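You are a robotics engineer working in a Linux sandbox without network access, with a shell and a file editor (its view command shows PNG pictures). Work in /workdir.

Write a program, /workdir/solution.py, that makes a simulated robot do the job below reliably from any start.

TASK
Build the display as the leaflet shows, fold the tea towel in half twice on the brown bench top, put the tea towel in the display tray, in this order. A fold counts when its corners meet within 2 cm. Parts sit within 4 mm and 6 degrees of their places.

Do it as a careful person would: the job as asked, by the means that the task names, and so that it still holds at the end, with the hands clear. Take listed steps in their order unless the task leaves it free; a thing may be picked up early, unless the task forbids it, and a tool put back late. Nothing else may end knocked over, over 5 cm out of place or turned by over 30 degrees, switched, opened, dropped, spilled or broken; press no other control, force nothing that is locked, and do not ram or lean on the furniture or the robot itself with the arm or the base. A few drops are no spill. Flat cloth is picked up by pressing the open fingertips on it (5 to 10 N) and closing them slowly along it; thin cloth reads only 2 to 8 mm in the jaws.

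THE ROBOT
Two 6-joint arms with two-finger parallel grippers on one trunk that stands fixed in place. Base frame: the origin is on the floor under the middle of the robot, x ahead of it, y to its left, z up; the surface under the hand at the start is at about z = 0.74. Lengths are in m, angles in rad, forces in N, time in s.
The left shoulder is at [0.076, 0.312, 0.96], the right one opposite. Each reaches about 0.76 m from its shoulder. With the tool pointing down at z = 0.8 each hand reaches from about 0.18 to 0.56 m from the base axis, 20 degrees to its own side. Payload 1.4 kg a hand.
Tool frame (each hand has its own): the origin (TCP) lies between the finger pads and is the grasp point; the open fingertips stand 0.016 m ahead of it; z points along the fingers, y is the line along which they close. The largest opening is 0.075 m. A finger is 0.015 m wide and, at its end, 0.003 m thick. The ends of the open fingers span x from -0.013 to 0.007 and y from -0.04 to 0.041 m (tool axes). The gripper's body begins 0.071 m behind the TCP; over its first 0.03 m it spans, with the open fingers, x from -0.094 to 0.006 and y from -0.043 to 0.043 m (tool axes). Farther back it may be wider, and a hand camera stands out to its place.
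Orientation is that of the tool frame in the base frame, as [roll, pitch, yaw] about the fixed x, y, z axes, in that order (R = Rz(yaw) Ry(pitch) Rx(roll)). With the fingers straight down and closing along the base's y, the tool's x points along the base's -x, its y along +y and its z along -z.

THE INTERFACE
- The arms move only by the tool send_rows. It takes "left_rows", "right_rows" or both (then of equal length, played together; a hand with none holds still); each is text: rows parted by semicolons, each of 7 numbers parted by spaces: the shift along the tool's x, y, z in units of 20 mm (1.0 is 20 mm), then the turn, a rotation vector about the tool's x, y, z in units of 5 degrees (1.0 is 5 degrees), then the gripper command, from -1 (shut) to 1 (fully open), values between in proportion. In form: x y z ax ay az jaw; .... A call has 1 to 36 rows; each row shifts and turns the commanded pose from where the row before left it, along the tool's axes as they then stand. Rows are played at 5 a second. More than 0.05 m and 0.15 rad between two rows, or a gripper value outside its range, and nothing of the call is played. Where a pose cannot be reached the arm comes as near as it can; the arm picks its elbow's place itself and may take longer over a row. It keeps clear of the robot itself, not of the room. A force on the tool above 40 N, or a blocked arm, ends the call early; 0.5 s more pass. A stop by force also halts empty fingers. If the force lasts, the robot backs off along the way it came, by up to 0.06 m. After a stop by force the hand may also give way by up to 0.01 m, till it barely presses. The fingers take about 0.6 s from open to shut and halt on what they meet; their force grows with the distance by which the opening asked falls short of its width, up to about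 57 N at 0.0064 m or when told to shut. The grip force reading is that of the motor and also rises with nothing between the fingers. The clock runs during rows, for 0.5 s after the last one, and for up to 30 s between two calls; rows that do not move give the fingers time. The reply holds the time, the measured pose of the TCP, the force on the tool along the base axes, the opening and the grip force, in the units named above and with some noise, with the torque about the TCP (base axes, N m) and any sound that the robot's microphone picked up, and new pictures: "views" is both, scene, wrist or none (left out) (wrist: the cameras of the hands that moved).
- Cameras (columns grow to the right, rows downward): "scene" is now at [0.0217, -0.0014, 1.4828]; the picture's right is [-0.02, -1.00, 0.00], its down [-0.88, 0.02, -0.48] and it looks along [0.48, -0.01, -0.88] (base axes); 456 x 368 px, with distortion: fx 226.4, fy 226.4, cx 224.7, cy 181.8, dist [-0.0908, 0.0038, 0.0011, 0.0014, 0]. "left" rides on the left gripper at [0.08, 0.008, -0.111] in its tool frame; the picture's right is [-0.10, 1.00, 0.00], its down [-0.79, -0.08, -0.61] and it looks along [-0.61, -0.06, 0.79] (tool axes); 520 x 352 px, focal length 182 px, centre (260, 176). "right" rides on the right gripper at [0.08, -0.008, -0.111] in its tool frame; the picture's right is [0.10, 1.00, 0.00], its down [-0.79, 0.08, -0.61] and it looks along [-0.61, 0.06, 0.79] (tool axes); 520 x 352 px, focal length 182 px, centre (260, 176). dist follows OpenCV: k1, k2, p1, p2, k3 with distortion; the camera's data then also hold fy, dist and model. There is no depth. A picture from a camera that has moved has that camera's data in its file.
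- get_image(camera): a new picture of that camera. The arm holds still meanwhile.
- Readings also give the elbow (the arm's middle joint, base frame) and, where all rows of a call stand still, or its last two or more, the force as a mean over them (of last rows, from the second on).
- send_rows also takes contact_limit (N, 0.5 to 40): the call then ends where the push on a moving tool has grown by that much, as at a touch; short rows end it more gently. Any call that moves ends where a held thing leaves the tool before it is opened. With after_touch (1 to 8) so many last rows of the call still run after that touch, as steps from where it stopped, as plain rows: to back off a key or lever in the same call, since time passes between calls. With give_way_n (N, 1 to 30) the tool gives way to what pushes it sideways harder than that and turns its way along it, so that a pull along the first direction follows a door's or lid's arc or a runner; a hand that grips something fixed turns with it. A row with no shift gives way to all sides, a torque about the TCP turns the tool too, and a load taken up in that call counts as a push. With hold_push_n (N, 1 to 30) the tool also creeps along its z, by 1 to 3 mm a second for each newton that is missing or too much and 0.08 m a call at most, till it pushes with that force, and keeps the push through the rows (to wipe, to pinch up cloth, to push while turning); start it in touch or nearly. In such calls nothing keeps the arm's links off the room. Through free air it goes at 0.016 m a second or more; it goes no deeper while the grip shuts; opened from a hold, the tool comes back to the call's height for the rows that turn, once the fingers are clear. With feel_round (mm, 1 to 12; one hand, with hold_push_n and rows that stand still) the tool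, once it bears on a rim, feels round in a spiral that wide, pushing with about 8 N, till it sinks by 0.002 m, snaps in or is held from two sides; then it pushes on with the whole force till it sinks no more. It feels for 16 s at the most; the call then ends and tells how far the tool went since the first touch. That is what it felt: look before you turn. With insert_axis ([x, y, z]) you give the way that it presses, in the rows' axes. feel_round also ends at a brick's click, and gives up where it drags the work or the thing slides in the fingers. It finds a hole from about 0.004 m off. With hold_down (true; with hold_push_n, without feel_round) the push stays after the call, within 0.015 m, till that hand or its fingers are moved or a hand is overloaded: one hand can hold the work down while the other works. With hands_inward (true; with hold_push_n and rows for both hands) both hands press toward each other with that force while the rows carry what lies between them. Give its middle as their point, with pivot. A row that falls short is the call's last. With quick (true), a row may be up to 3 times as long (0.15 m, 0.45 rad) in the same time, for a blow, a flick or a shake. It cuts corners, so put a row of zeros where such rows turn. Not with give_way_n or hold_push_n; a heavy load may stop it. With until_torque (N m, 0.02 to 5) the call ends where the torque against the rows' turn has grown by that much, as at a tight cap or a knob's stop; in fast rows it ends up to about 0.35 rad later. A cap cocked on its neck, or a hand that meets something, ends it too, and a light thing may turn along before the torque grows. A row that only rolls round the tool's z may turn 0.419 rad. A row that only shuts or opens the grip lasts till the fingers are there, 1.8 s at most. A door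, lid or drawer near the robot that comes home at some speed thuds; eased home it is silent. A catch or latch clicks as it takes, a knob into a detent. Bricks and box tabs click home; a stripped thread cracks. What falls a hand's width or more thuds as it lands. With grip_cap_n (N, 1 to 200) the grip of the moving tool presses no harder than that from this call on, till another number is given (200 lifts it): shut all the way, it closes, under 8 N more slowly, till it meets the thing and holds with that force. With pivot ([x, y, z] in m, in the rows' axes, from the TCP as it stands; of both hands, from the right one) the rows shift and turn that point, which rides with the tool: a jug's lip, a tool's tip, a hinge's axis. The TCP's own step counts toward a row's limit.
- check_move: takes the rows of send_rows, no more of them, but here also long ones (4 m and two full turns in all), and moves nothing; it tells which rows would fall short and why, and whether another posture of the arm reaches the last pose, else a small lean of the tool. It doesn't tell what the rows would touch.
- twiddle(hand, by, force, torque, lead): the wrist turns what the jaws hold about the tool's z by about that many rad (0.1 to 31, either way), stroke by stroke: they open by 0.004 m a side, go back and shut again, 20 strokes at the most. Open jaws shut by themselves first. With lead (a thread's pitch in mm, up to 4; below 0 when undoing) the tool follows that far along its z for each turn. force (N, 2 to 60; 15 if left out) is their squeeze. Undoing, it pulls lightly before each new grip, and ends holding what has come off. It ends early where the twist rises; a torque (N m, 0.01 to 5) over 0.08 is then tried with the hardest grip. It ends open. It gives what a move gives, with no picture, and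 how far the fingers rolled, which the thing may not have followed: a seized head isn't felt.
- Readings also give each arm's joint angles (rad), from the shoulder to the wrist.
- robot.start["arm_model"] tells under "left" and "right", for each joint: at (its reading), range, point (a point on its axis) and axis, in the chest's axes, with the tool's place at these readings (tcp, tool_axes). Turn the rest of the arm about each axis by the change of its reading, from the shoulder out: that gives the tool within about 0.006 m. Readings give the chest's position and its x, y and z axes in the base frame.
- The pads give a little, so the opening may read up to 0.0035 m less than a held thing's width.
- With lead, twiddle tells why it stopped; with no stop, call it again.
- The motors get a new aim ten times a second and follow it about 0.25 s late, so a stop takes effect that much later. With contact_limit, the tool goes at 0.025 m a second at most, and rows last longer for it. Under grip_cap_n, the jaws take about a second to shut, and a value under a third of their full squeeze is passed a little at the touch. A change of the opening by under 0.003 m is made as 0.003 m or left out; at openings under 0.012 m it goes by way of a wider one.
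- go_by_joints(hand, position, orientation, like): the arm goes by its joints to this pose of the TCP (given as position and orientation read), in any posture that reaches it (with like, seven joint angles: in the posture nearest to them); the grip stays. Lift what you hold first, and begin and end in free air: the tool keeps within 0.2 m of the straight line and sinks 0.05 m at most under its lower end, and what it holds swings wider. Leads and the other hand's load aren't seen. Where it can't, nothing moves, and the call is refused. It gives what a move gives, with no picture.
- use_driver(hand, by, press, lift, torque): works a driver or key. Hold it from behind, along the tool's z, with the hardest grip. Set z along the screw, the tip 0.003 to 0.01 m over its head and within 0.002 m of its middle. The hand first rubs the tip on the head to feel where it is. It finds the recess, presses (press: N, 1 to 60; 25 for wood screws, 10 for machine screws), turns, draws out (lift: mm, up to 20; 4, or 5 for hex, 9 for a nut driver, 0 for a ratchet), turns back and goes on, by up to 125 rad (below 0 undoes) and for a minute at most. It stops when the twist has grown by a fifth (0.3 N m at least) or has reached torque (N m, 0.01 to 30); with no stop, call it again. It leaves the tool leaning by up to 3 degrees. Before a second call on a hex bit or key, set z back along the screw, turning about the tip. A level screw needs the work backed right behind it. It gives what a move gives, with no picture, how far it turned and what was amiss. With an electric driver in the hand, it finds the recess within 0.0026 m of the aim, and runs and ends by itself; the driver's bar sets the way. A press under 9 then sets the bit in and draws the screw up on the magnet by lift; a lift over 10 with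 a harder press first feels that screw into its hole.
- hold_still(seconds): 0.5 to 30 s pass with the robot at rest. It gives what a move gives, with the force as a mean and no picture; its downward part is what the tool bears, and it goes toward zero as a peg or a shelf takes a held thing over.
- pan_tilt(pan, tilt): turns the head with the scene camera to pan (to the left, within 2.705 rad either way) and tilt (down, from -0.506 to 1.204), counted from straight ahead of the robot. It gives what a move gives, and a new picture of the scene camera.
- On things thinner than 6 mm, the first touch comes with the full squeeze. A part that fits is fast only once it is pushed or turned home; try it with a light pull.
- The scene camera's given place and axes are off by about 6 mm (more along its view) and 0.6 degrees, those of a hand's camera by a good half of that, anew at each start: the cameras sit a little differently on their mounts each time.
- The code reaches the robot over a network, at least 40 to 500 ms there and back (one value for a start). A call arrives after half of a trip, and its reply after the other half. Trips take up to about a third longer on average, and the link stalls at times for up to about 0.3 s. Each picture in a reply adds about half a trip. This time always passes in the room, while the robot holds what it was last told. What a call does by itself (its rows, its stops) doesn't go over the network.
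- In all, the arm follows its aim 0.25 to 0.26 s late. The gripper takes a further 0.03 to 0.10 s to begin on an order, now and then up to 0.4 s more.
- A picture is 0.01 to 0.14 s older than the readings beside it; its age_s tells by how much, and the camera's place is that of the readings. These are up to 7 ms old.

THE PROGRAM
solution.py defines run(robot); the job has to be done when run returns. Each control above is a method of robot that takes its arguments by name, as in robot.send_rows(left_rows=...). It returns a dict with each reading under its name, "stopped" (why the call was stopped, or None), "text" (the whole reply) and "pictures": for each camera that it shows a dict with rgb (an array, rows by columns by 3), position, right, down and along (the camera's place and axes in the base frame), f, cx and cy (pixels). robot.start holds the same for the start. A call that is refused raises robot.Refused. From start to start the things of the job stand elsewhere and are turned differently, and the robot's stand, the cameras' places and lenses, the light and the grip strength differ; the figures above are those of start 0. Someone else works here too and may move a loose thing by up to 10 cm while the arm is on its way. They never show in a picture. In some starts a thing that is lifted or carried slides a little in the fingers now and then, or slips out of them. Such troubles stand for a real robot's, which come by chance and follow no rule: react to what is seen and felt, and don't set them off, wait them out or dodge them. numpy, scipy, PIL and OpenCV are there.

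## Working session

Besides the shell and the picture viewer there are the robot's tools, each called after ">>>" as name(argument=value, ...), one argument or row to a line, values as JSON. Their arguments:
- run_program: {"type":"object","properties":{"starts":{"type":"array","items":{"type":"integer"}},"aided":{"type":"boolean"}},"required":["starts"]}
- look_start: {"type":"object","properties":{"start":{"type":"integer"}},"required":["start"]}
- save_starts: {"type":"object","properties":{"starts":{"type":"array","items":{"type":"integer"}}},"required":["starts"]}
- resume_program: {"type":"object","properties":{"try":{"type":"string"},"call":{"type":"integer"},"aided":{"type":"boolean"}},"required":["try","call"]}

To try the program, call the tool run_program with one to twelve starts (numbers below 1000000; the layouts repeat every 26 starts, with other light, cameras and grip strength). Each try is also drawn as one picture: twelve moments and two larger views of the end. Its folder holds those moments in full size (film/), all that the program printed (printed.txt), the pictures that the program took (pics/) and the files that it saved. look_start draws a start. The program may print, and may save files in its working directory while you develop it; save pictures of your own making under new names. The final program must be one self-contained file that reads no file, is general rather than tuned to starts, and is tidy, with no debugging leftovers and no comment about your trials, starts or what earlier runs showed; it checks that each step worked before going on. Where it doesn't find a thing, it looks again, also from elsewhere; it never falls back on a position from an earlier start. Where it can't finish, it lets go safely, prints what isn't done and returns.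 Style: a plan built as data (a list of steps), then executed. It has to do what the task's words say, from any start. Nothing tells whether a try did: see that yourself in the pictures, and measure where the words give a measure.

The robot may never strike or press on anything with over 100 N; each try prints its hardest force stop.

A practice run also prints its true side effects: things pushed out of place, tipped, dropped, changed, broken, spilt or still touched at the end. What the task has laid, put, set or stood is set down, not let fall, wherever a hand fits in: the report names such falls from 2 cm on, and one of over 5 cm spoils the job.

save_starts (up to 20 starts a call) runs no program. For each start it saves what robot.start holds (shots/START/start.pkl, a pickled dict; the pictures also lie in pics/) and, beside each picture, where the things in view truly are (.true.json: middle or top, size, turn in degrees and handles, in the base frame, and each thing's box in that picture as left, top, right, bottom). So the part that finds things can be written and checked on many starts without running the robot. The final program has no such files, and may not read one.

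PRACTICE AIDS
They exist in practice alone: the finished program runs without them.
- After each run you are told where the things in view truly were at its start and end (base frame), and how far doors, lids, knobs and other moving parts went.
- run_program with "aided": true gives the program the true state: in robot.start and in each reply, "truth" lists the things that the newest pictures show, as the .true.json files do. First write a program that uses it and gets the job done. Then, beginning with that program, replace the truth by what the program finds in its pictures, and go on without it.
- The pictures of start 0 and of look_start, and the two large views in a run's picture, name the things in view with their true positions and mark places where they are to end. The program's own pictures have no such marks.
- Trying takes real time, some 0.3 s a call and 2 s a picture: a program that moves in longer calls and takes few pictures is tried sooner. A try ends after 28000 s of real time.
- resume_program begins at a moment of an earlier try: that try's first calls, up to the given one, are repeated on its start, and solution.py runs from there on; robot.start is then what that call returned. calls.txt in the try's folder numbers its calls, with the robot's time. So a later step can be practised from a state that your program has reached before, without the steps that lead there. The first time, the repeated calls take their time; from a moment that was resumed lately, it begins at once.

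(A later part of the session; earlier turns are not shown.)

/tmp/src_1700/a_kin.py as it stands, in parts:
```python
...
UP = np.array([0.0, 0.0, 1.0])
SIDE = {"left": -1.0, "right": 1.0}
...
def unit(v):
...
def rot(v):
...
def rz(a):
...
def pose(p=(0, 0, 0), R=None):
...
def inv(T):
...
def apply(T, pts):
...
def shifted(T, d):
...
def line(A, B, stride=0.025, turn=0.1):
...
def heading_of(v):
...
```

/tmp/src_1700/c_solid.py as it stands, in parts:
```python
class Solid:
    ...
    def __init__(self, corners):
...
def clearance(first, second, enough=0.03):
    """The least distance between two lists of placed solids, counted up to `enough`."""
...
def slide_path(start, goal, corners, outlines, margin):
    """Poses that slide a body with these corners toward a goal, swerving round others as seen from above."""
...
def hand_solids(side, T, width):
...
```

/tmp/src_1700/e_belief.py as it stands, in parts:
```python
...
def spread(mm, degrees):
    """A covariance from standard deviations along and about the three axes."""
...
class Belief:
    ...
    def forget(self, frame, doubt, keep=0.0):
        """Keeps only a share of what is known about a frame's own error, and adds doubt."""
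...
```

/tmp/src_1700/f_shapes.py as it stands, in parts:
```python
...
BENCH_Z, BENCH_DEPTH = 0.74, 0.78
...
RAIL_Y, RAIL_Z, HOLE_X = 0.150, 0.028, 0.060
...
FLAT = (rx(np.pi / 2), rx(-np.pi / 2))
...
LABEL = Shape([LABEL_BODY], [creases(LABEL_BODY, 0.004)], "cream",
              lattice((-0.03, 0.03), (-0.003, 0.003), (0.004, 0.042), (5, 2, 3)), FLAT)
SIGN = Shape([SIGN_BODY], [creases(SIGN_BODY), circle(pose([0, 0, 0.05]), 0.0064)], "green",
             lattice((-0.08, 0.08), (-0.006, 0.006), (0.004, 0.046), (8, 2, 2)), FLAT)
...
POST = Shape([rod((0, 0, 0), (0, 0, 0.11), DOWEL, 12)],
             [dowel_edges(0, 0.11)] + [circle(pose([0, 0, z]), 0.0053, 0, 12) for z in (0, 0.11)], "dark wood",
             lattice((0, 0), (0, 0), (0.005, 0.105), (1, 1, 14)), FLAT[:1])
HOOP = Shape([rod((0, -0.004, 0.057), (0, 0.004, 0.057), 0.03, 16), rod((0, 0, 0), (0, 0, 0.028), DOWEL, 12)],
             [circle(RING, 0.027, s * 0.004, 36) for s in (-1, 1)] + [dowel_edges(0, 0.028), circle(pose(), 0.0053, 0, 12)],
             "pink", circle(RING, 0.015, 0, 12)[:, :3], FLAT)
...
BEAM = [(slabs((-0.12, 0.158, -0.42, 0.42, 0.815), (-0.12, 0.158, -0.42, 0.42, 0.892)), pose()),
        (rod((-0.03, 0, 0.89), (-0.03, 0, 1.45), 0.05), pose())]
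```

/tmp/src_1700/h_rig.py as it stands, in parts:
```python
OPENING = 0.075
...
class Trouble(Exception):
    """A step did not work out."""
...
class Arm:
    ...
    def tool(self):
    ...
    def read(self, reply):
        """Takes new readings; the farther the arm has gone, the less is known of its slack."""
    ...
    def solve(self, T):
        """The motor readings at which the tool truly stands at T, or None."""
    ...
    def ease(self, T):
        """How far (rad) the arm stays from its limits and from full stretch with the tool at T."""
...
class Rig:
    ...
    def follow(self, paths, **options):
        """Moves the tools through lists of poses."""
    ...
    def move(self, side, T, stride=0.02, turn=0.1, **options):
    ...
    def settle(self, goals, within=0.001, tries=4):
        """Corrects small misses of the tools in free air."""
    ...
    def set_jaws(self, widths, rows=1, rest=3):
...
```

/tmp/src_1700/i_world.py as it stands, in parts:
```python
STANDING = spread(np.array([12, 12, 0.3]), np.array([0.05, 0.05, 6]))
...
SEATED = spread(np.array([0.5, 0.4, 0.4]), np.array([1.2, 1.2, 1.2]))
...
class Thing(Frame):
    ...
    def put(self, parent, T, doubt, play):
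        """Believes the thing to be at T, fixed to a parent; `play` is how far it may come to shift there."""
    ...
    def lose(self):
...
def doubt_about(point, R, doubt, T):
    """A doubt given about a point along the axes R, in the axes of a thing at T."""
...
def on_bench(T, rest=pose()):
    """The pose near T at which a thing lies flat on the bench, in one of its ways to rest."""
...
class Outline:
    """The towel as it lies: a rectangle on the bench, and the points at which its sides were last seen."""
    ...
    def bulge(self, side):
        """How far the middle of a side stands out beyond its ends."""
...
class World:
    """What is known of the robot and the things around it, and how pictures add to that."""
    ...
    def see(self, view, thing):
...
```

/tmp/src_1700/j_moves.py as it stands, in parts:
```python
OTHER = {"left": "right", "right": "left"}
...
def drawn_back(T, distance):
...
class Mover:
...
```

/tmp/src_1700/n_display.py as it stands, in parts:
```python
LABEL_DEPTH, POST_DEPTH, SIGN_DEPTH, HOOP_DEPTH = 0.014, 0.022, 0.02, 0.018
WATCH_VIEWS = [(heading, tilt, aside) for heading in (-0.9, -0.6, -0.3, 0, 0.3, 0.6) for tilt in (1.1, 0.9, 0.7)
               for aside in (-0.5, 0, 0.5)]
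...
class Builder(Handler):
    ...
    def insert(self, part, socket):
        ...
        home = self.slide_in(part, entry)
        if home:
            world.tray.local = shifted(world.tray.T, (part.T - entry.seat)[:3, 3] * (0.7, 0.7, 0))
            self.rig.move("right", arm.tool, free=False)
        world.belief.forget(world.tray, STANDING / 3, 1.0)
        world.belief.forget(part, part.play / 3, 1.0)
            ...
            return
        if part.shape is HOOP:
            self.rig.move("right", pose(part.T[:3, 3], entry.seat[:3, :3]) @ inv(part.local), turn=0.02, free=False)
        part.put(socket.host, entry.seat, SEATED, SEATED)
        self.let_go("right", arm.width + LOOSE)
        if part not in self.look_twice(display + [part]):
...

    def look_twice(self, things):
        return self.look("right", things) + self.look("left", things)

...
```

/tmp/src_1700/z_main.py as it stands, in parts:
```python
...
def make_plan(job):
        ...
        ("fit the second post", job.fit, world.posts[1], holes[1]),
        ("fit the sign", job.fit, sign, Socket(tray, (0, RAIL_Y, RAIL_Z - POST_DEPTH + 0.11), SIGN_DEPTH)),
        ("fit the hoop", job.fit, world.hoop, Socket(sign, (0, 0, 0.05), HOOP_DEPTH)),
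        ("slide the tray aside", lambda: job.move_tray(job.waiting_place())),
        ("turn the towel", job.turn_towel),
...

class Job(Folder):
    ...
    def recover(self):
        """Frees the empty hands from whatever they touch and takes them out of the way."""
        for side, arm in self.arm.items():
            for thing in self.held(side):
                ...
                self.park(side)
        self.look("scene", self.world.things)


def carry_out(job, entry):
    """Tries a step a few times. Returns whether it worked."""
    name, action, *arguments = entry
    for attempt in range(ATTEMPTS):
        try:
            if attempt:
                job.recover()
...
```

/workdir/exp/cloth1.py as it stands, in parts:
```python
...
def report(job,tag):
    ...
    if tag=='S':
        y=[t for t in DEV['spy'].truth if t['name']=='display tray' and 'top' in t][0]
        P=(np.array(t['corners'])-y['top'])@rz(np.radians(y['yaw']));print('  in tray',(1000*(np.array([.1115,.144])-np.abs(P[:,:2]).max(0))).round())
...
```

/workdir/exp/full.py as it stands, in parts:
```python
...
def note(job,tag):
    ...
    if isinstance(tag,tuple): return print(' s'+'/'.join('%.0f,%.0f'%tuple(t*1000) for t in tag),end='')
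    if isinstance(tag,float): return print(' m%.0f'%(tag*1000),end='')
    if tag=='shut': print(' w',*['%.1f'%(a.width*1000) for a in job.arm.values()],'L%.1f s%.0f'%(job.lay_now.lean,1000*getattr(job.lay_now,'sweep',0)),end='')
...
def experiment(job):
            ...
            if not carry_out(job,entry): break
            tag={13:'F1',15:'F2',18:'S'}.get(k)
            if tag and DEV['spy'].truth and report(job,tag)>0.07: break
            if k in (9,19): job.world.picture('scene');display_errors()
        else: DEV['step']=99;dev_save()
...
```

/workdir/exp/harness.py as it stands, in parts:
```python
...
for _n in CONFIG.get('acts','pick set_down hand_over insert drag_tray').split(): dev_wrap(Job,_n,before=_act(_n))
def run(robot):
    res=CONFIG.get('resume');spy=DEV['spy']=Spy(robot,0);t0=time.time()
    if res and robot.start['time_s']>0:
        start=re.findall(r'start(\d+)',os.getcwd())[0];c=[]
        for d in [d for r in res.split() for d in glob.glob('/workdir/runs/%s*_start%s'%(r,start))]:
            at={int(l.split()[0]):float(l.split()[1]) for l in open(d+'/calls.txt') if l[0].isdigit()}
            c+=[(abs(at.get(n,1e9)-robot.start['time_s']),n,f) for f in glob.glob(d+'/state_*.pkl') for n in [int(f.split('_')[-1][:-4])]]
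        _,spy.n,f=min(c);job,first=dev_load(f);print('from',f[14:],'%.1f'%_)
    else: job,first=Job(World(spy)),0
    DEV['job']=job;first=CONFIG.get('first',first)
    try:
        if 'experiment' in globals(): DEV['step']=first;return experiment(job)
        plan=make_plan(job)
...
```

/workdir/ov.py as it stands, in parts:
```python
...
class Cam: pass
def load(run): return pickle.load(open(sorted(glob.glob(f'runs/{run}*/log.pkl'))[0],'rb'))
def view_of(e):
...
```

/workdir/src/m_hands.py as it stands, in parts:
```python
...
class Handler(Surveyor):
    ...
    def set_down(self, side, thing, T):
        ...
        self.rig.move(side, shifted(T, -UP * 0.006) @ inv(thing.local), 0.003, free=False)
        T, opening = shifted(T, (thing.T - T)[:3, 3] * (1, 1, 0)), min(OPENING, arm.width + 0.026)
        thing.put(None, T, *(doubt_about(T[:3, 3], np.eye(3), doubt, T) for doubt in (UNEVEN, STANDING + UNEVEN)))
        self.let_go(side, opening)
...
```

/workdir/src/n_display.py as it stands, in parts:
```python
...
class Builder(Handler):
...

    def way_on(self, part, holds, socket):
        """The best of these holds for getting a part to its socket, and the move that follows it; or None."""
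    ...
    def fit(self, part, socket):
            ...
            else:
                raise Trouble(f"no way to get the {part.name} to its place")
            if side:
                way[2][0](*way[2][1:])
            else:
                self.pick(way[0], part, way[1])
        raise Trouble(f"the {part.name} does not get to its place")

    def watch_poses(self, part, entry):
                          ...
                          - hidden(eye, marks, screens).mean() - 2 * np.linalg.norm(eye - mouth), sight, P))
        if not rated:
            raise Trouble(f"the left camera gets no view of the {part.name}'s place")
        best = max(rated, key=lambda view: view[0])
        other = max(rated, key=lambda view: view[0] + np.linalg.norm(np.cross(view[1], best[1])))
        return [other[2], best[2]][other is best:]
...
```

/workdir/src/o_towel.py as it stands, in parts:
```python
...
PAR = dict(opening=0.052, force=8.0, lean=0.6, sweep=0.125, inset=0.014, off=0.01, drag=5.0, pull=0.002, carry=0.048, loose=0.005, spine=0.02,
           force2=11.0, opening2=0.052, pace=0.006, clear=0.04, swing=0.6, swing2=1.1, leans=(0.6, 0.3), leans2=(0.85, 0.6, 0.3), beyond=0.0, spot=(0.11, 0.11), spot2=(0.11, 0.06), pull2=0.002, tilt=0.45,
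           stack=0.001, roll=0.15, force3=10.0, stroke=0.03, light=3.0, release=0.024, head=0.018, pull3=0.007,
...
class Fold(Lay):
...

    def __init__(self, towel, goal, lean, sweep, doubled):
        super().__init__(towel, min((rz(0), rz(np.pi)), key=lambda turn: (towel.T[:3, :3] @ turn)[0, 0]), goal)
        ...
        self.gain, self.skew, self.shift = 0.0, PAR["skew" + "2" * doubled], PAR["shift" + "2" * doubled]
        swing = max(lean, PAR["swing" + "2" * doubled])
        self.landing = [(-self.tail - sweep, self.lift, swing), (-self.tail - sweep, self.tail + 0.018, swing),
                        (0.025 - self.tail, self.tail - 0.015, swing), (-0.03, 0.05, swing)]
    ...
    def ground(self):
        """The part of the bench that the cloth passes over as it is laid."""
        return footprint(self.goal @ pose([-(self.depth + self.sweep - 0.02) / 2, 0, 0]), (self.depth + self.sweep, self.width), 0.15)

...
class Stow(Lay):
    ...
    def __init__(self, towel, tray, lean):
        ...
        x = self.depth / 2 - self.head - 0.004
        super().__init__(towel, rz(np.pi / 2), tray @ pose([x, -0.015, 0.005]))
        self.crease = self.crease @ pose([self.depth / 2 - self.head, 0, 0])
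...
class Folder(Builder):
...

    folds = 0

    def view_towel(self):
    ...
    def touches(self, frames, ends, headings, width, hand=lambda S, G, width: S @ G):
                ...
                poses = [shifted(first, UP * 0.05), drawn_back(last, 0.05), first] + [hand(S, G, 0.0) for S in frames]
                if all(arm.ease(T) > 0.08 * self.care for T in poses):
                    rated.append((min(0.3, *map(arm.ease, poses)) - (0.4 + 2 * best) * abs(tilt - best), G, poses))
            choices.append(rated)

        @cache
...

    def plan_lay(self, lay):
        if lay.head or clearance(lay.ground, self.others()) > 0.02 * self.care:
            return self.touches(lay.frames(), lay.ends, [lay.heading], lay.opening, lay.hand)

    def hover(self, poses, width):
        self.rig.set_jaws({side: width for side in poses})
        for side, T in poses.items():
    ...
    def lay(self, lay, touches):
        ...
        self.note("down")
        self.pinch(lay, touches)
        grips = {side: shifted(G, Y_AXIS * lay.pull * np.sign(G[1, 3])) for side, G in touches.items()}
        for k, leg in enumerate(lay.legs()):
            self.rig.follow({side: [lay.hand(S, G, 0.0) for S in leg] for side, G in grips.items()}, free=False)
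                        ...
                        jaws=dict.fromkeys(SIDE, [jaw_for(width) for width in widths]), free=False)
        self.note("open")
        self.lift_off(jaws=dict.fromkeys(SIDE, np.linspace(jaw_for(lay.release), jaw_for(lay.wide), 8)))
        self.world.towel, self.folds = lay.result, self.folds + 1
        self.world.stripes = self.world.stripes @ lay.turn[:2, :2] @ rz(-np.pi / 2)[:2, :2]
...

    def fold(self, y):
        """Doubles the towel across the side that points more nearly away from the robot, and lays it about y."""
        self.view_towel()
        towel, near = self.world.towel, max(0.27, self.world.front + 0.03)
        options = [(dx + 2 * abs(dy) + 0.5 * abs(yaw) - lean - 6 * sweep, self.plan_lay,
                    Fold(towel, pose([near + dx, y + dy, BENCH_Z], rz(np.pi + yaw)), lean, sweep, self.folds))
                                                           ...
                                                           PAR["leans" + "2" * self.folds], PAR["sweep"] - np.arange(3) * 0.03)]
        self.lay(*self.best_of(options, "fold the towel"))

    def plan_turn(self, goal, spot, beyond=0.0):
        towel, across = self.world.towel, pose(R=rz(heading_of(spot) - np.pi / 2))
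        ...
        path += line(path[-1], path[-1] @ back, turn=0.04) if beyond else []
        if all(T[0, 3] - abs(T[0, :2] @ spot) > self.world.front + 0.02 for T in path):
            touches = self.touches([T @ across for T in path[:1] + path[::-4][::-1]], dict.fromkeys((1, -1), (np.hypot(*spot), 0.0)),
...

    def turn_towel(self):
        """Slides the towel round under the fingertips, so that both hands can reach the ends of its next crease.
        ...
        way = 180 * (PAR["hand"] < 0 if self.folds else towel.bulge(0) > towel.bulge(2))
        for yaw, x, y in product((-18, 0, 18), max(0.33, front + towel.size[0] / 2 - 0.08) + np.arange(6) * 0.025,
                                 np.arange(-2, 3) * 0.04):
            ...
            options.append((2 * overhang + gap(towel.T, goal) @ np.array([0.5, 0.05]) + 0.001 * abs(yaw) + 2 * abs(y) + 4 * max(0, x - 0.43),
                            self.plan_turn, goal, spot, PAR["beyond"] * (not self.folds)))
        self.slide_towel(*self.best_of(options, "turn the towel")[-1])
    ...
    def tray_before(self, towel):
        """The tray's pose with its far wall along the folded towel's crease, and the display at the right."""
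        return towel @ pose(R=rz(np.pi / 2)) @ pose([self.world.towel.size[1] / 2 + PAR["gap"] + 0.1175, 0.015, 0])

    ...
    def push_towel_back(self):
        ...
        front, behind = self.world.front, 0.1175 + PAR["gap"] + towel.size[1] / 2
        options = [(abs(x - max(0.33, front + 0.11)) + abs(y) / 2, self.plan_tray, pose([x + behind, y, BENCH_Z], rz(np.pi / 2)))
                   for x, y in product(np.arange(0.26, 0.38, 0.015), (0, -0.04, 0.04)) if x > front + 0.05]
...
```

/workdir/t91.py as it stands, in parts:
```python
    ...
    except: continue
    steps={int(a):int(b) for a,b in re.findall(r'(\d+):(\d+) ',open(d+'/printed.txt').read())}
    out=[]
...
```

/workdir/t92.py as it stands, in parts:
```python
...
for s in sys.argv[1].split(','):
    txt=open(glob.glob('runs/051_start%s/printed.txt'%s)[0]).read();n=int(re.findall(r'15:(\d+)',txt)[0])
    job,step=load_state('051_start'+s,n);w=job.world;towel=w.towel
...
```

```bash
cd /workdir; python3 - <<'E'
from ov import *
job,step=load_state('051_start300',50);w=job.world
e=[e for e in load('051_start300') if e['n']==64][0]
part=w.label;socket=make_plan(job)[5][3];arm=job.arm['left']
G=inv(e['things']['label'])@e['tools']['left'][0];print(G,e['tools']['left'][1])
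arm.joints.q=arm.solve(e['tools']['left'][0]);arm.width=e['tools']['left'][1];part.put(arm.hand,e['things']['label'],STANDING,STANDING)
g=Grasp(G,arm.width);job.care=0.15
for T in job.relay_places(part,pose()):
    print(T[:2,3],np.degrees(heading_of(T[:3,0])).round(),'ease %.2f %.2f'%(arm.ease(T@G),arm.ease(drawn_back(T@G,0.04))),job.can_hold('left',part,g,T,leaving=True),arm.ease(T@G)>0 and who(job,'left',arm.solve(T@G),[part]),any(job.can_hold('right',part,f,T) for f in GRASPS[LABEL] if f.cost<0.3)) if abs(T[1,3])<0.01 and T[0,3]<0.34 else 0
job,step=load_state('051_start292',322);w=job.world
e=[e for e in load('051_start292') if e['n']==351][0]
part=w.hoop;socket=make_plan(job)[9][3];arm=job.arm['right']
for t in w.things: t.put(t.parent,e['things'][t.name],STANDING,STANDING) if t is not part else 0
arm.joints.q=arm.solve(e['tools']['right'][0]);part.put(arm.hand,e['things']['hoop'],STANDING,STANDING)
G=inv(part.local);print(G,e['tools']['right'][1],arm.width,inv(w.tray.T)@w.sign.T);job.care=0.15
for turn in (0,np.pi):
    T=socket.T@pose(R=rz(turn))@G;print(arm.ease(T),arm.ease(drawn_back(T,0.04)),arm.solve(T),who(job,'right',arm.solve(T),[part]) if arm.ease(T)>0 else 0,job.can_hold('right',part,Grasp(G,arm.width),socket.T@pose(R=rz(turn)),0.003,True))
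    closing=unit(rz(turn)@G[:3,1]*(1,1,0))
    for s in (1,-1):
        en=Entry(socket,HOOP,turn,np.cross(closing,UP),s*closing);print(' ',arm.ease(en.over(0)@G),arm.ease(shifted(en.over(0)@G,UP*.025)),[arm.ease(en.pose(l,-UP*5)@G) for l in en.leans],[who(job,'right',arm.solve(en.pose(l,-UP*5)@G),[part]) for l in en.leans if arm.ease(en.pose(l,-UP*5)@G)>0])
E
```

```text
[[ 0.002  1.     0.002 -0.   ]
 [ 0.39   0.001 -0.921  0.012]
 [-0.921  0.002 -0.39   0.032]
 [ 0.     0.     0.     1.   ]] 0.0691
[0.33 0.  ] 0.0 ease 0.63 0.55 False {'bench': -0.0125} True
[0.33 0.  ] 180.0 ease -1.00 -1.00 False False True
[0.33 0.  ] 25.0 ease 0.21 0.18 False {'bench': -0.0125, 'beam': 0.018} True
[0.33 0.  ] -25.0 ease 0.38 0.29 False {'bench': -0.0125} True
[0.33 0.  ] 155.0 ease -1.00 -1.00 False False True
[0.33 0.  ] -155.0 ease -1.00 -1.00 False False True
[0.33 0.  ] 55.0 ease 0.18 0.13 False {'bench': -0.0125, 'beam': -0.014} True
[0.33 0.  ] -55.0 ease -0.44 -0.52 False False True
[0.33 0.  ] 125.0 ease -0.05 -0.20 False False True
[0.33 0.  ] -125.0 ease -1.00 -1.00 False False True
[0.33 0.  ] 90.0 ease 0.49 0.43 False {'bench': -0.0125, 'beam': -0.0184} True
[0.33 0.  ] -90.0 ease -1.00 -1.00 False False True
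[[ 0.258  0.023 -0.966  0.032]
 [ 0.02  -1.    -0.019 -0.   ]
 [-0.966 -0.014 -0.258  0.064]
 [ 0.     0.     0.     1.   ]] 0.0078 0.0078 [[ 1.    -0.006  0.009 -0.002]
 [ 0.006  0.997 -0.072  0.148]
 [-0.008  0.072  0.997  0.097]
 [ 0.     0.     0.     1.   ]]
-1.0 -1.0 None 0 False
  -1.0 -1.0 [-1.0, -1.0, -1.0] []
  -1.0 -1.0 [-1.0, -1.0, -1.0] []
0.11405857553303278 0.1482910263153272 [-0.883 -0.592  2.94  -0.391  0.718 -0.217] {'sign': -0.0084, 'beam': 0.0004} False
  0.06656959552948338 0.16167580587393227 [np.float64(0.04415908843797611), np.float64(0.04415908843797611), np.float64(0.15819417499249644)] [{'sign': -0.0044, 'beam': 0.0044, 'self': 0.0233}, {'sign': -0.0044, 'beam': 0.0044, 'self': 0.0233}, {'sign': -0.005, 'beam': 0.0044}]
  0.28499974519119364 0.3590250737373375 [np.float64(0.28273020933292026), np.float64(0.28273020933292026), np.float64(0.158194174992496)] [{'sign': -0.0044, 'beam': 0.0051}, {'sign': -0.0044, 'beam': 0.0051}, {'sign': -0.005, 'beam': 0.0044}]
```

```bash
cd /workdir; cat ed.py; python3 - <<'E'
from ed import *
f='src/n_display.py'
sub(f,'''WATCH_VIEWS =''','''SIGN_SEAT = np.array([0, RAIL_Y, RAIL_Z - POST_DEPTH + 0.11 - SIGN_DEPTH])
HOOP_SEAT = SIGN_SEAT + UP * (0.05 - HOOP_DEPTH)
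# How a part can shift in its socket. The posts rock in their holes, and with them the sign.
ROCKING = spread(0, np.array([2.5, 1, 0]))
PLAY = {LABEL: SEATED, POST: SEATED + spread(0, np.array([1.5, 1.5, 0])), HOOP: SEATED + spread(0, np.array([0, 0, 2.5])),
        SIGN: SEATED / 3 + doubt_about(UP * (SIGN_DEPTH - 0.11), np.eye(3), ROCKING, pose())}
WATCH_VIEWS =''')
between(f,'''        if home:
            world.tray.local''','''        world.belief.forget(world.tray, STANDING / 3''','''        if home and part.shape in (SIGN, HOOP):
            self.rig.move("right", shifted(entry.seat, (part.T - entry.seat)[:3, 3] * UP) @ inv(part.local), 0.003, 0.02, free=False)
            world.belief.forget(world.sign, PLAY[SIGN], 1.0)
        elif home:
            world.tray.local = shifted(world.tray.T, (part.T - entry.seat)[:3, 3] * (0.7, 0.7, 0))
            self.rig.move("right", arm.tool, free=False)
''')
between(f,'''        if part.shape is HOOP:
            self.rig.move''','''        self.let_go("right", arm.width + LOOSE)''','''        part.put(socket.host, entry.seat, PLAY[part.shape], PLAY[part.shape])
''')
sub(f,'''    def look_twice(self, things):''','''    def display_true(self):
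        """Whether the head's camera shows the sign upright, and the hoop on it and in line with it."""
        world = self.world
        for side in SIDE:
            self.park(side)
        self.locate(world.tray)
        for part in (world.sign, world.hoop):
            world.belief.forget(part, part.play, 1.0)
        self.look("scene", [world.sign, world.hoop, world.tray, world.sign, world.hoop])
        off = inv(world.tray.T @ pose(HOOP_SEAT)) @ world.hoop.T
        return np.hypot(*apply(off, HOOP.middle)[:2]) < 0.0045 and abs(off[1, 0]) < 0.09

    def true_up(self, anyway=False):
        """Stands the sign upright and turns the hoop into line, by gripping the hoop just where it belongs."""
        world = self.world
        for attempt in range(3):
            if self.display_true() and (attempt or not anyway):
                return
            seat, self.care = world.tray.T @ pose(HOOP_SEAT), 1.0
            holds = [(side, g) for side, g in self.holds(world.hoop, seat) if g.cost < 0.3 and g.width < 0.01]
            if not holds:
                raise Trouble("the hoop is out of reach")
            side, grasp = holds[0]
            self.open_hand(side, 0.045)
            self.go(side, self.stand_off(side, seat @ grasp.T, 0.07))
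            self.confirm(side, world.tray)
            seat = world.tray.T @ pose(HOOP_SEAT)
            self.rig.move(side, seat @ grasp.T, 0.008)
            self.rig.settle({side: seat @ grasp.T}, 0.001, 3)
            self.rig.set_jaws({side: 0.0}, rows=10)
            self.let_go(side, 0.03)
            for part, place in ((world.sign, SIGN_SEAT), (world.hoop, HOOP_SEAT)):
                part.put(part.parent, world.tray.T @ pose(place), part.play / 4, part.play)
        raise Trouble("the display does not stand true")

    def look_twice(self, things):''')
f='src/z_main.py'
sub(f,'''Socket(tray, (0, RAIL_Y, RAIL_Z - POST_DEPTH + 0.11), SIGN_DEPTH)''','''Socket(tray, SIGN_SEAT + UP * SIGN_DEPTH, SIGN_DEPTH)''')
E
cat > t93.py <<'E'
from ov import *
import re
for d in sorted(glob.glob('runs/051_start*')):
    txt=open(d+'/printed.txt').read();steps={int(a):int(b) for a,b in re.findall(r'(\d+):(\d+) ',txt)};L=pickle.load(open(d+'/log.pkl','rb'));out=[]
    for k in (10,11,18,19):
        if k not in steps: continue
        job,_=load_state(d[5:],steps[k]);w=job.world
        e=[e for e in L if e['cam']=='scene' and e['n']>steps[k]][0 if k<19 else -1]
        for h,(T,wd) in e['tools'].items(): w.arm[h].joints.q=w.arm[h].solve(T)
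        v=view_of(e);v.camera=w.head
        for p,pl in ((w.sign,SIGN_SEAT),(w.hoop,HOOP_SEAT)): p.put(p.parent,w.tray.T@pose(pl),PLAY[p.shape],PLAY[p.shape])
        r=[w.see(v,t) for t in (w.tray,w.sign,w.hoop,w.tray,w.sign,w.hoop)]
        off=inv(w.tray.T@pose(HOOP_SEAT))@w.hoop.T
        y=[t for t in e['truth'] if t['name']=='display tray' and 'centre' in t][0];h=[t for t in e['truth'] if 'hoop' in t['name']]
        tr=((np.array(h[0]['centre'])-y['centre'])@rz(np.radians(y['yaw']))*1000-(0,150,0))[:2].round().tolist()+[(h[0]['yaw']-y['yaw']+90)%180-90] if h else []
        out.append('%s %d,%d,%d (%s)'%(''.join(str(x)[0] for x in r[3:]),*(apply(off,HOOP.middle)[:2]*1000).round(),round(np.degrees(off[1,0])),','.join('%d'%x for x in tr)))
    print(d[-3:],' | '.join(out))
E
python3 t93.py
```

```text
def sub(f,a,b):
    f='/workdir/src/'+f+'.py' if '/' not in f else f
    s=open(f).read();assert s.count(a)==1,(f,a,s.count(a));open(f,'w').write(s.replace(a,b))
def between(f,a,b,new):
    f='/workdir/src/'+f+'.py' if '/' not in f else f
    s=open(f).read();i=s.index(a);j=s.index(b,i+1) if b else len(s);open(f,'w').write(s[:i]+new+s[j:])
260 TTN -2,-6,0 (-1,-9,-1) | TTT -2,-9,-1 (-1,-9,-1) | TTN 1,-7,-1 (0,-9,-1) | TTN 0,0,-1 (0,-1,-2)
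263 NTT 2,4,1 (1,9,-2) | TTT 1,3,-2 (-1,1,-1)
265 TTT 3,-10,9 (1,-11,10) | TTT 2,-10,9 (3,-10,11) | TTN -1,-1,0 (1,0,10) | TTN -1,-1,0 (1,0,10)
268 TTN -1,7,0 (-6,11,-1) | TTT 1,3,-3 (-1,1,-2) | TTN -2,3,0 (1,1,-2) | TTN -2,4,0 (1,1,-2)
272 TTT 0,0,4 (-1,1,1) | TTT -1,1,0 (0,0,1) | TTN -1,0,-1 (1,1,0) | TTN -1,0,-1 (1,1,0)
279 TTN 1,6,-1 (-1,-1,-6) | TTT 2,1,-6 (0,0,-6) | TTN -1,-1,0 (0,-1,-7) | TTN -1,-1,0 (0,-1,-7)
287 NTN 1,5,0 (-1,-9,1) | TTT 1,-8,0 (1,-9,1) | TTN -1,-7,0 (1,-10,1) | TTN -1,-7,0 (1,-10,1)
292 
296 FTN 1,10,-1 (-1,9,0) | TTT 0,3,-1 (0,1,-1) | TTN 0,0,0 (-1,1,0) | TTN -1,0,0 (-1,2,0)
300 
308 TTT 1,-9,-1 (-1,-9,1) | TTT -1,-7,0 (0,-8,0)
311 NTN -1,8,1 (0,8,-3) | TTT 0,10,-2 (-1,8,-3) | TTT -2,13,-2 (-1,9,-3) | TTT -2,13,-2 (-1,9,-3)
```

```bash
cd /workdir; python3 - <<'E'
from ed import *
f='n_display'
between(f,'''    def display_true(self):''','''    def true_up(self''','''    def display_true(self):
        """Whether a close look from two sides shows the sign upright, and the hoop on it and in line with it."""
        world, seen = self.world, []
        self.locate(world.tray)
        for part in (world.sign, world.hoop):
            world.belief.forget(part, part.play, 1.0)
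        for heading in (0.7, -0.7):
            side = self.look_closely(world.sign.middle, [(0.26, heading * share, 0.55) for share in (1, 0.5, 0)])
            seen += self.look(side, [world.tray, world.sign, world.hoop])
        if world.sign not in seen:
            raise Trouble("the sign is not to be seen on its posts")
        off = inv(world.tray.T @ pose(HOOP_SEAT)) @ world.hoop.T
        self.note("%d,%d,%d" % (*apply(off, HOOP.middle)[:2] * 1000, np.degrees(off[1, 0])))
        return np.hypot(*apply(off, HOOP.middle)[:2]) < 0.0045 and abs(off[1, 0]) < 0.09

''')
sub(f,'''            if self.display_true() and (attempt or not anyway):
                return
''','''            if (attempt or not anyway) and self.display_true():
                return
''')
sub(f,'''            side, grasp = holds[0]
''','''            side, grasp = holds[0]
            self.make_way(OTHER[side], seat[:3, 3])
''')
sub(f,'''            else:
                raise Trouble(f"no way to get the {part.name} to its place")
''','''            else:
                if side:
                    self.put_down(side, part)
                raise Trouble(f"no way to get the {part.name} to its place")
''')
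sub(f,'''    def way_on(self''','''    def put_down(self, side, part):
        """Sets a part down between the arms in any way that the hand can, the steadiest first."""
        grasp, shape = Grasp(inv(part.local), self.arm[side].width), part.shape
        rests = [rest[:3, :3] for rest in shape.rests[shape in (POST, HOOP):]]
        for self.care, tilt in product((1.0, 0.3), (0, 0.12, -0.12, 0.25, -0.25, 0.6, -0.6, 1.0, -1.0)):
            for R in [R @ rot(axis * tilt) for R in rests for axis in (grasp.T[:3, 1], grasp.T[:3, 0])]:
                for T in self.relay_places(part, pose(-UP * (shape.corners @ R[2]).min(), R)):
                    if self.can_hold(side, part, grasp, T, leaving=True) and self.can_lift(side, T @ grasp.T, 0.04):
                        self.set_down(side, part, T)
                        return

    def way_on(self''')
f='m_hands'
sub(f,'''        T, opening = shifted(T, (thing.T - T)[:3, 3] * (1, 1, 0)), min(OPENING, arm.width + 0.026)
''','''        rest = max(thing.shape.rests, key=lambda rest: rest[2, :3] @ T[2, :3])
        T, opening = on_bench(shifted(T, (thing.T - T)[:3, 3]), rest), min(OPENING, arm.width + 0.026)
''')
f='o_towel'
sub(f,"def __init__(self, towel, goal, lean, sweep, doubled):","def __init__(self, towel, goal, lean, swing, sweep, doubled):")
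sub(f,'''        swing = max(lean, PAR["swing" + "2" * doubled])
''','')
sub(f,'swing=0.6, swing2=1.1, leans=(0.6, 0.3), leans2=(0.85, 0.6, 0.3), beyond=0.0, spot=(0.11, 0.11), spot2=(0.11, 0.06),','swing=0.6, leans=((0.6, 0.6), (0.3, 0.6)), leans2=((0.85, 1.1), (0.6, 0.85), (0.6, 0.6), (0.3, 0.6)), round=0,')
sub(f,'''-(self.depth + self.sweep - 0.02) / 2, 0, 0]), (self.depth + self.sweep, self.width)''','''-(self.depth + self.sweep - 0.04) / 2, 0, 0]), (self.depth + self.sweep - 0.02, self.width)''')
between(f,'''        options = [(dx + 2 * abs(dy)''','''        self.lay(*self.best_of(options, "fold the towel"))''','''        options = [(dx + 2 * abs(dy) + 0.5 * abs(yaw) - (lean + swing) / 2 - 6 * sweep, self.plan_lay,
                    Fold(towel, pose([near + dx, dy, BENCH_Z], rz(np.pi + yaw)), lean, swing, sweep, self.folds))
                   for dx, dy, yaw, (lean, swing), sweep in product(np.arange(6 if self.folds else 3) * 0.03, (0, -0.04, 0.04, -0.08, 0.08), (0, -0.25, 0.25),
                                                           PAR["leans" + "2" * self.folds], PAR["sweep"] - np.arange(3) * 0.03)]
''')
sub(f,'''def fold(self, y):
        """Doubles the towel across the side that points more nearly away from the robot, and lays it about y."""''','''def fold(self):
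        """Doubles the towel across the side that points more nearly away from the robot."""''')
between(f,'''    def plan_lay(self, lay):''','''    def hover(''','''    def plan_lay(self, lay):
        if not lay.head and clearance(lay.ground, self.others()) < 0.02 * self.care:
            return None
        return self.touches(lay.frames(), lay.ends, [lay.heading], lay.opening, lay.hand)

''')
sub(f,'''                if all(arm.ease(T) > 0.08 * self.care for T in poses):
''','''                if all(clearance(hand_solids(side, T, 0.0), BEAM, 0.012) > 0.012 * self.care for T in poses[:-7:-1]) and all(
                        arm.ease(T) > 0.08 * self.care for T in poses):
''')
sub(f,'''            choices.append(rated)
''','''            if not rated:
                return None
            choices.append(rated)
''')
between(f,'''    def plan_turn(self''','''        if all(T[0, 3] - abs''','''    def plan_turn(self, goal, spot):
        towel, across = self.world.towel, pose(R=rz(heading_of(spot) - np.pi / 2))
        outlines = [thing.corners for thing in self.world.things if thing.known and not thing.parent]
        path = slide_path(towel.T, goal, Outline(pose(), towel.size).corners, outlines, 0.015 * self.care)
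''')
between(f,'''    def turn_towel(self):''','''        for yaw, x, y in product((-18''','''    def turn_towel(self, spot, way=None):
        """Slides the towel round under fingertips at a spot and the opposite one, till its long side points this way
        (degrees). The end of the flat towel that bulges more goes to the near side, and so comes to lie underneath."""
        self.view_towel()
        towel, front = self.world.towel, self.world.front
        options, (a, b) = [], spot
        way = 180 * (towel.bulge(0) > towel.bulge(2)) if way is None else way
''')
sub(f,'''self.plan_turn, goal, spot, PAR["beyond"] * (not self.folds)))''','''self.plan_turn, goal, spot))''')
sub(f,"super().__init__(towel, rz(np.pi / 2), tray @","super().__init__(towel, rz(np.pi / 2 + np.pi * PAR['round']), tray @")
sub(f,"return towel @ pose(R=rz(np.pi / 2)) @ pose([self","return towel @ pose(R=rz(np.pi / 2 + np.pi * PAR['round'])) @ pose([self")
sub(f,"pose([x + behind, y, BENCH_Z], rz(np.pi / 2)))","pose([x + behind, y, BENCH_Z], rz(np.pi / 2 + np.pi * PAR['round'])))")
sub(f,'''        self.pinch(lay, touches)
        grips''','''        self.pinch(lay, touches)
        self.cloth_held = True
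        grips''')
sub(f,'''        self.note("open")
''','''        self.note("open")
        self.cloth_held = False
''')
sub(f,"    folds = 0\n","    folds, cloth_held = 0, False\n")
f='z_main'
between(f,'''        ("slide the tray aside"''','''    ]
''','''        ("set the display straight", job.true_up, True),
        ("slide the tray aside", lambda: job.move_tray(job.waiting_place())),
        ("turn the towel", job.turn_towel, (0.11, 0.11)),
        ("smooth the towel", job.smooth_towel),
        ("fold the towel once", job.fold),
        ("turn the doubled towel", job.turn_towel, (0.11, 0.06), 0),
        ("fold the towel again", job.fold),
        ("turn the folded towel", lambda: PAR["round"] and job.turn_towel((0.08, 0.05), 0)),
        ("turn its corners to the front", lambda: PAR["round"] and job.turn_towel((0.08, 0.05), -90)),
        ("push the folded towel back", job.push_towel_back),
        ("fetch the tray", job.fetch_tray),
        ("lay the towel in the tray", job.stow_towel),
        ("check the display", job.true_up),
        ("take the hands away", job.recover),
''')
sub(f,'''        """Frees the empty hands from whatever they touch and takes them out of the way."""
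''','''        """Lets go of the towel, frees the empty hands from whatever they touch and takes them out of the way."""
        if self.cloth_held:
            self.cloth_held = False
            self.rig.follow({side: line(arm.tool, shifted(arm.tool, UP * min(0, BENCH_Z + 0.05 - arm.tool[2, 3])), 0.01)
                             for side, arm in self.arm.items()}, free=False)
            self.rig.set_jaws(dict.fromkeys(SIDE, 0.04), 4)
''')
sub(f,'''        self.look("scene", self.world.things)
''','''        self.look("scene", self.world.things)

    def give_up(self):
        """Puts down what the hands still hold."""
        for side in SIDE:
            for thing in self.held(side):
                self.put_down(side, thing)
        self.recover()
''')
open('src/z_main.py','a').write('''

def run(robot):
    job = Job(World(robot))
    plan = make_plan(job)
    for count, entry in enumerate(plan):
        if not carry_out(job, entry):
            carry_out(job, ("let go safely", job.give_up))
            print("Not done:", "; ".join(name for name, *_ in plan[count:]))
            return
    print("The job is done.")
''')
f='exp/full.py'
sub(f,"{13:'F1',15:'F2',18:'S'}","{14:'F1',16:'F2',21:'S'}")
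sub(f,"if k in (9,19)","if k in (9,10,23) and job.world.hoop.parent is job.world.sign")
sub(f,"    if isinstance(tag,float)","    if isinstance(tag,str) and ',' in tag: return print(' T'+tag,end='')\n    if isinstance(tag,float)")
E
cat dt2.sh; cat dry.py; ls exp; cat src/c_solid.py | sed -n 60,109p
```

```text
(OMP_NUM_THREADS=1 python3 t30.py $1 > /tmp/a.txt & OMP_NUM_THREADS=1 python3 t30.py $2 > /tmp/b.txt; wait); cat /tmp/a.txt /tmp/b.txt
"""dry.py SEED layouts... : kinematic dry run of the plan (perception replaced by truth plus noise)"""
from lib import *
from t18 import truth_world
import traceback
DEAD_BAND[:]=0;BACKLASH[:]=0
class Fake:
    Refused=Exception
    def __init__(s,job): s.job=job;s.n=0;s.rows=0;s.grip={h:0 for h in SIDE}
def play(rig,aims,jaws=None,**o):
    rows=rig.rows_for(aims,jaws or {});F.n+=1;F.rows+=len(next(iter(rows.values())))
    for h,r in rows.items():
        a=rig.arm[h];a.aim=a.joints.q=np.clip(r[-1][:6],Q_LOW,Q_HIGH);a.jaw=r[-1][6];a.width=max((a.jaw+1)/2*OPENING,F.grip[h])
        over=np.abs(a.aim-r[-1][:6]).max()
        if over>0.02: F.notes.append('limit %s %.2f'%(h,over))
    rig.stopped=None;return True
Rig.play=play;Arm.learn=lambda a:None
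World.picture=lambda w,c:c;World.turn_head=lambda w,*a:'scene';World.orient_tray=lambda *a:None
World.see=lambda w,v,t:True
def wrapm(cls,name,before=None,after=None):
    f=getattr(cls,name)
    def g(*a,**k):
        if before: before(*a)
        r=f(*a,**k)
        if after: after(*a)
        return r
    setattr(cls,name,g)
def noisy(job,side,thing,grasp):
    a=job.arm[side];pads=pose(UP*PAD);d=np.clip(F.rng.normal(0,1,6),-2,2)*np.r_[.002,.0003,.002,.01,.04,.01]
    thing.local=pads@step(d)@inv(pads)@thing.local
wrapm(Job,'grip',lambda j,h,t,g:F.grip.__setitem__(h,g.width),noisy)
wrapm(Job,'drag_tray',lambda j,*a:F.grip.__setitem__('right',0.006))
wrapm(Job,'let_go',lambda j,h,*a:F.grip.__setitem__(h,0))
Entry.holds=lambda *a:True
def slide(job,part,e):
    job.rig.move('right',e.over(0)@inv(part.local));ok=F.rng.random()<0.8
    if ok: job.rig.move('right',e.seat@inv(part.local))
    w=job.world;w.tray.local=w.tray.local@step(F.rng.normal(0,1,6)*np.r_[.002,.002,0,0,0,.01]);return ok
Job.slide_in=slide
for nm in 'pick set_down hand_over insert drag_tray'.split():
    wrapm(Job,nm,lambda j,*a,nm=nm:F.notes.append(nm[0]+''.join(x[0].upper() for x in a if isinstance(x,str))+('' if j.care==1 else '(%.1f)'%j.care)))
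def dry(n,seed,first=4,last=99):
    global F
    w,job=truth_world(n);F=Fake(job);F.rng=np.random.default_rng([seed,n]);F.notes=[];t0=time.time()
    for h,a in w.arm.items():
        T=a.tool;a.joints.local=np.radians(F.rng.normal(0,1,6)*[.25,1,1.7,3,1.2,2.5]);a.joints.q=a.aim=a.solve(T);a.width=OPENING;a.jaw=1
        a.joints.parent.local=pose(F.rng.normal(0,.006,3))
    try:
        for name,f,*a in make_plan(job)[first:last+1]: F.notes.append('|');f(*a)
    except Exception as e: F.notes.append('FAIL '+repr(e)+' < '.join(f.name for f in traceback.extract_tb(e.__traceback__)[::-1][:5]))
    print(n,' '.join(F.notes),'%.0fs'%(time.time()-t0),flush=True);return job
if __name__=='__main__':
    for n in map(int,sys.argv[2:]): dry(n,int(sys.argv[1]))
cal.py
cal3.py
cloth1.py
dev.py
dev2.py
e1.py
e2.py
e3.py
e4.py
e5.py
e6.py
e7.py
e8.py
full.py
harness.py
ins.py
ins2.py
ins3.py
ins4.py
ins5.py
ins6.py
stiff.py
under.py
    A, B = ([(apply(T, s.middle), s.radius) for s, T in group] for group in (first, second))
    apart = np.linalg.norm(np.array([c for c, _ in A])[:, None] - np.array([c for c, _ in B]), axis=2)
    apart -= np.array([r for _, r in A])[:, None] + np.array([r for _, r in B])
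    least = enough
    for i, j in zip(*np.nonzero(apart < enough)):
        (a, Ta), (b, Tb) = first[i], second[j]
        D = inv(Tb) @ Ta
        if b.distance(apply(D, a.middle)) - a.radius < least:
            least = min(least, b.distance(apply(D, a.skin)).min(), a.distance(apply(inv(D), b.skin)).min())
    return least


def slide_path(start, goal, corners, outlines, margin):
    """Poses that slide a body with these corners toward a goal, swerving round others as seen from above."""
    ways, path, shift = np.array([rz(angle)[0] for angle in np.radians(np.arange(0, 360, 3))]), [start], np.zeros(3)
    for k, T in enumerate(line(start, goal, 0.012, 0.06) + [goal] * 20):
        shift *= max(0, 1 - 0.007 / (np.linalg.norm(shift) + 1e-9))
        for outline in outlines * 2:
            needs = (outline @ ways.T).max(0) - ((apply(T, corners) + shift) @ ways.T).min(0) + min(margin, 0.005 * k)
            shift += ways[needs.argmin()] * max(0, needs.min())
        if sum(gap(path[-1], shifted(T, shift))) > 0.003:
            path.append(shifted(T, shift))
    return path


FINGER = [slabs((-0.005, 0.005, 0, 0.003, 0.016), (-0.052, 0.005, 0, 0.014, -0.034), (-0.052, 0.005, 0, 0.022, -0.066)),
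          slabs((-0.052, -0.040, 0, 0.014, -0.034), (-0.094, -0.040, 0, 0.024, -0.052), (-0.094, 0.005, 0, 0.024, -0.069))]
FINGERS = {1: FINGER, -1: [Solid(s.corners * [1, -1, 1]) for s in FINGER]}
PALM = [slabs((-0.092, 0.002, -0.042, 0.042, -0.061), (-0.088, -0.004, -0.042, 0.042, -0.088)),
        slabs((-0.095, -0.060, -0.016, 0.016, -0.090), (-0.095, -0.060, -0.016, 0.016, -0.112)),
        rod([-0.044, 0, -0.088], [-0.044, 0, -0.200], 0.032, 10)]
LENS = {side: [rod([0.075, -0.008 * s, -0.105], [0.093, -0.008 * s, -0.128], 0.017, 6),
               rod([-0.02, 0, -0.125], [0.085, -0.008 * s, -0.118], 0.005, 4)] for side, s in SIDE.items()}
UPPER_ARM = rod([0, 0, -0.03], [0, 0, UPPER + 0.03], 0.05, 6)
FOREARM = rod([0, 0, -0.03], [0, 0, FORE + 0.03], 0.045, 6)
WRIST_MOTOR = slabs((-WRIST - 0.03, 0.032, -0.036, 0.036, 0.028), (-0.035, 0.032, -0.032, 0.032, 0.098))


def fingers(T, width):
    return [(s, T @ pose([0, sign * width / 2, 0])) for sign in FINGERS for s in FINGERS[sign]]


def hand_solids(side, T, width):
    return fingers(T, width) + placed(PALM + LENS[side], T)


def link_solids(side, q):
    shoulder, elbow, joint, centre, _ = links(side, q)
    wrist = pose(centre, rz(SIDE[side] * q[0]) @ ry(q[1] + q[2] + q[3] - np.pi / 2))
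    return [(WRIST_MOTOR, wrist), (FOREARM, frame_along(elbow, joint)), (UPPER_ARM, frame_along(shoulder, elbow))]
```

```bash
cd /workdir; python3 - <<'E'
from ed import *
between('m_hands','''        rest = max(thing.shape.rests''','''        thing.put(None, T, *(doubt_about(T[:3, 3]''','''        T, opening = shifted(T, (thing.T - T)[:3, 3] * (1, 1, 0)), min(OPENING, arm.width + 0.026)
''')
sub('n_display','''        rests = [rest[:3, :3] for rest in shape.rests[shape in (POST, HOOP):]]
''','''        rests = [FLAT[0] @ rz(k * np.pi / 6) for k in range(12)] if shape is POST else [np.eye(3)] * (shape is not HOOP) + [*FLAT]
''')
sub('n_display','''                        self.set_down(side, part, T)
                        return
''','''                        self.set_down(side, part, T)
                        return part.lose()
''')
E
cat t30.py; cat t63.py
```

```text
from dry import *
import dry as D,os
World.find_towel=lambda w,v:True;World.towel_moved=lambda *a:False
Outline.bulge=lambda s,k:-k;World.stripe=lambda *a:None;Job.edge_miss=lambda *a:0.0;Stow.mark=lambda *a:0.0;Job.strip=lambda *a:np.tile(np.sin(np.arange(401)/20),(9,1))
desc=lambda p:' '.join('%s%.0f'%(h[0],np.degrees(np.arcsin(np.clip(G[2,0],-1,1)))*-1) for h,G in p.items())
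def lay(job,L,p):
    job.folds=job.folds
    g=L.goal;D.F.notes.append('%s %.0f '%(g[:2,3].round(2),np.degrees(heading_of(-g[:3,0])))+desc(p)+' L%.1f s%.0f'%(L.lean,1000*getattr(L,'sweep',0))+('' if job.care==1 else '!'))
    D.F.grip.update(left=0,right=0)
wrapm(Job,'lay',lambda j,*a:D.F.grip.update(left=.002,right=.002),lay)
b=Job.best_of
def best(job,o,what):
    r=b(job,o,what);D.F.last=r
    if 'beside' in what: D.F.notes.append('%s %.0f'%(r[0][:2,3].round(2),np.degrees(heading_of(-r[0][:3,0])))+('' if job.care==1 else '!'))
    if 'turn' in what or 'room' in what:
        path,G=r[-1];oh=[100*(job.world.front-Outline(T,job.world.towel.size).corners[:,0].min()) for T in path]
        D.F.notes.append(' '.join('%s%.0f'%(h[0],np.degrees(np.arccos(-G[2,2]))) for h,G in G.items())+'%s %.0f oh%.0f/%.0f j%.0f'%(path[-1][:2,3].round(2),np.degrees(heading_of(path[-1][:3,0])),max(oh),oh[-1],1000*max(gap(a,b)[0] for a,b in zip(path,path[1:])))+('' if job.care==1 else '!'))
    return r
Job.best_of=best
def plan(job):
    job.world.stripes=np.ones(2);w=job.world;w.tray.put(None,job.building_place(),STANDING,STANDING)
    for name,f,*a in make_plan(job):
        if name.startswith('fit'): a[0].put(a[1].host,a[1].T,SEATED,SEATED)
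    return make_plan(job)[10:int(os.environ.get("LAST",99))+1]
D.make_plan=plan;PAR.update(eval("dict(%s)"%os.environ.get("P","")))
if __name__=='__main__':
  for n in map(int,sys.argv[1:]): dry(n,0,0)
from t18 import *
def built(n):
    w,job=truth_world(n)
    for name,f,*a in make_plan(job):
        if name.startswith('fit'): a[0].put(a[1].host,a[1].T,SEATED,SEATED)
    return w,job
if __name__=='__main__':
  w,job=built(5);print(w.front)
  w.towel=Outline(pose([0.36,0.12,BENCH_Z],rz(np.pi/2)),(0.235,0.16))
  w.tray.put(None,pose([0.40,-0.17,BENCH_Z],rz(np.pi)),STANDING,STANDING)
  tall=[s for t in w.things if t is not w.tray for s in t.solids]+BEAM
  for lean in (0.6,0.3):
   PAR['lean3']=PAR['swing3']=lean
   goal=w.tray.T@pose([0.08-0.046,-0.028,0.005])
   lay=job.stow_lay(goal);fr=lay.frames()
   for side,s in SIDE.items():
    for out in (0.065,0.085,0.105):
      row=[]
      for tilt in (-0.4,-0.2,0,0.2,0.45):
        G=touch_pose(s*out,-s*np.pi/2,tilt);arm=job.arm[side];P=[S@G for S in fr]
        e=min(map(arm.ease,P))
        if e<0: row.append('   e%.2f    '%e);continue
        row.append('e%.2f %3d %3d'%(e,1000*min(job.room(side,arm.solve(T),tall,0.03) for T in P),1000*min(job.room(side,arm.solve(T),w.tray.solids,0.03) for T in P)))
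      print(lean,side,out,' | '.join(row))
```

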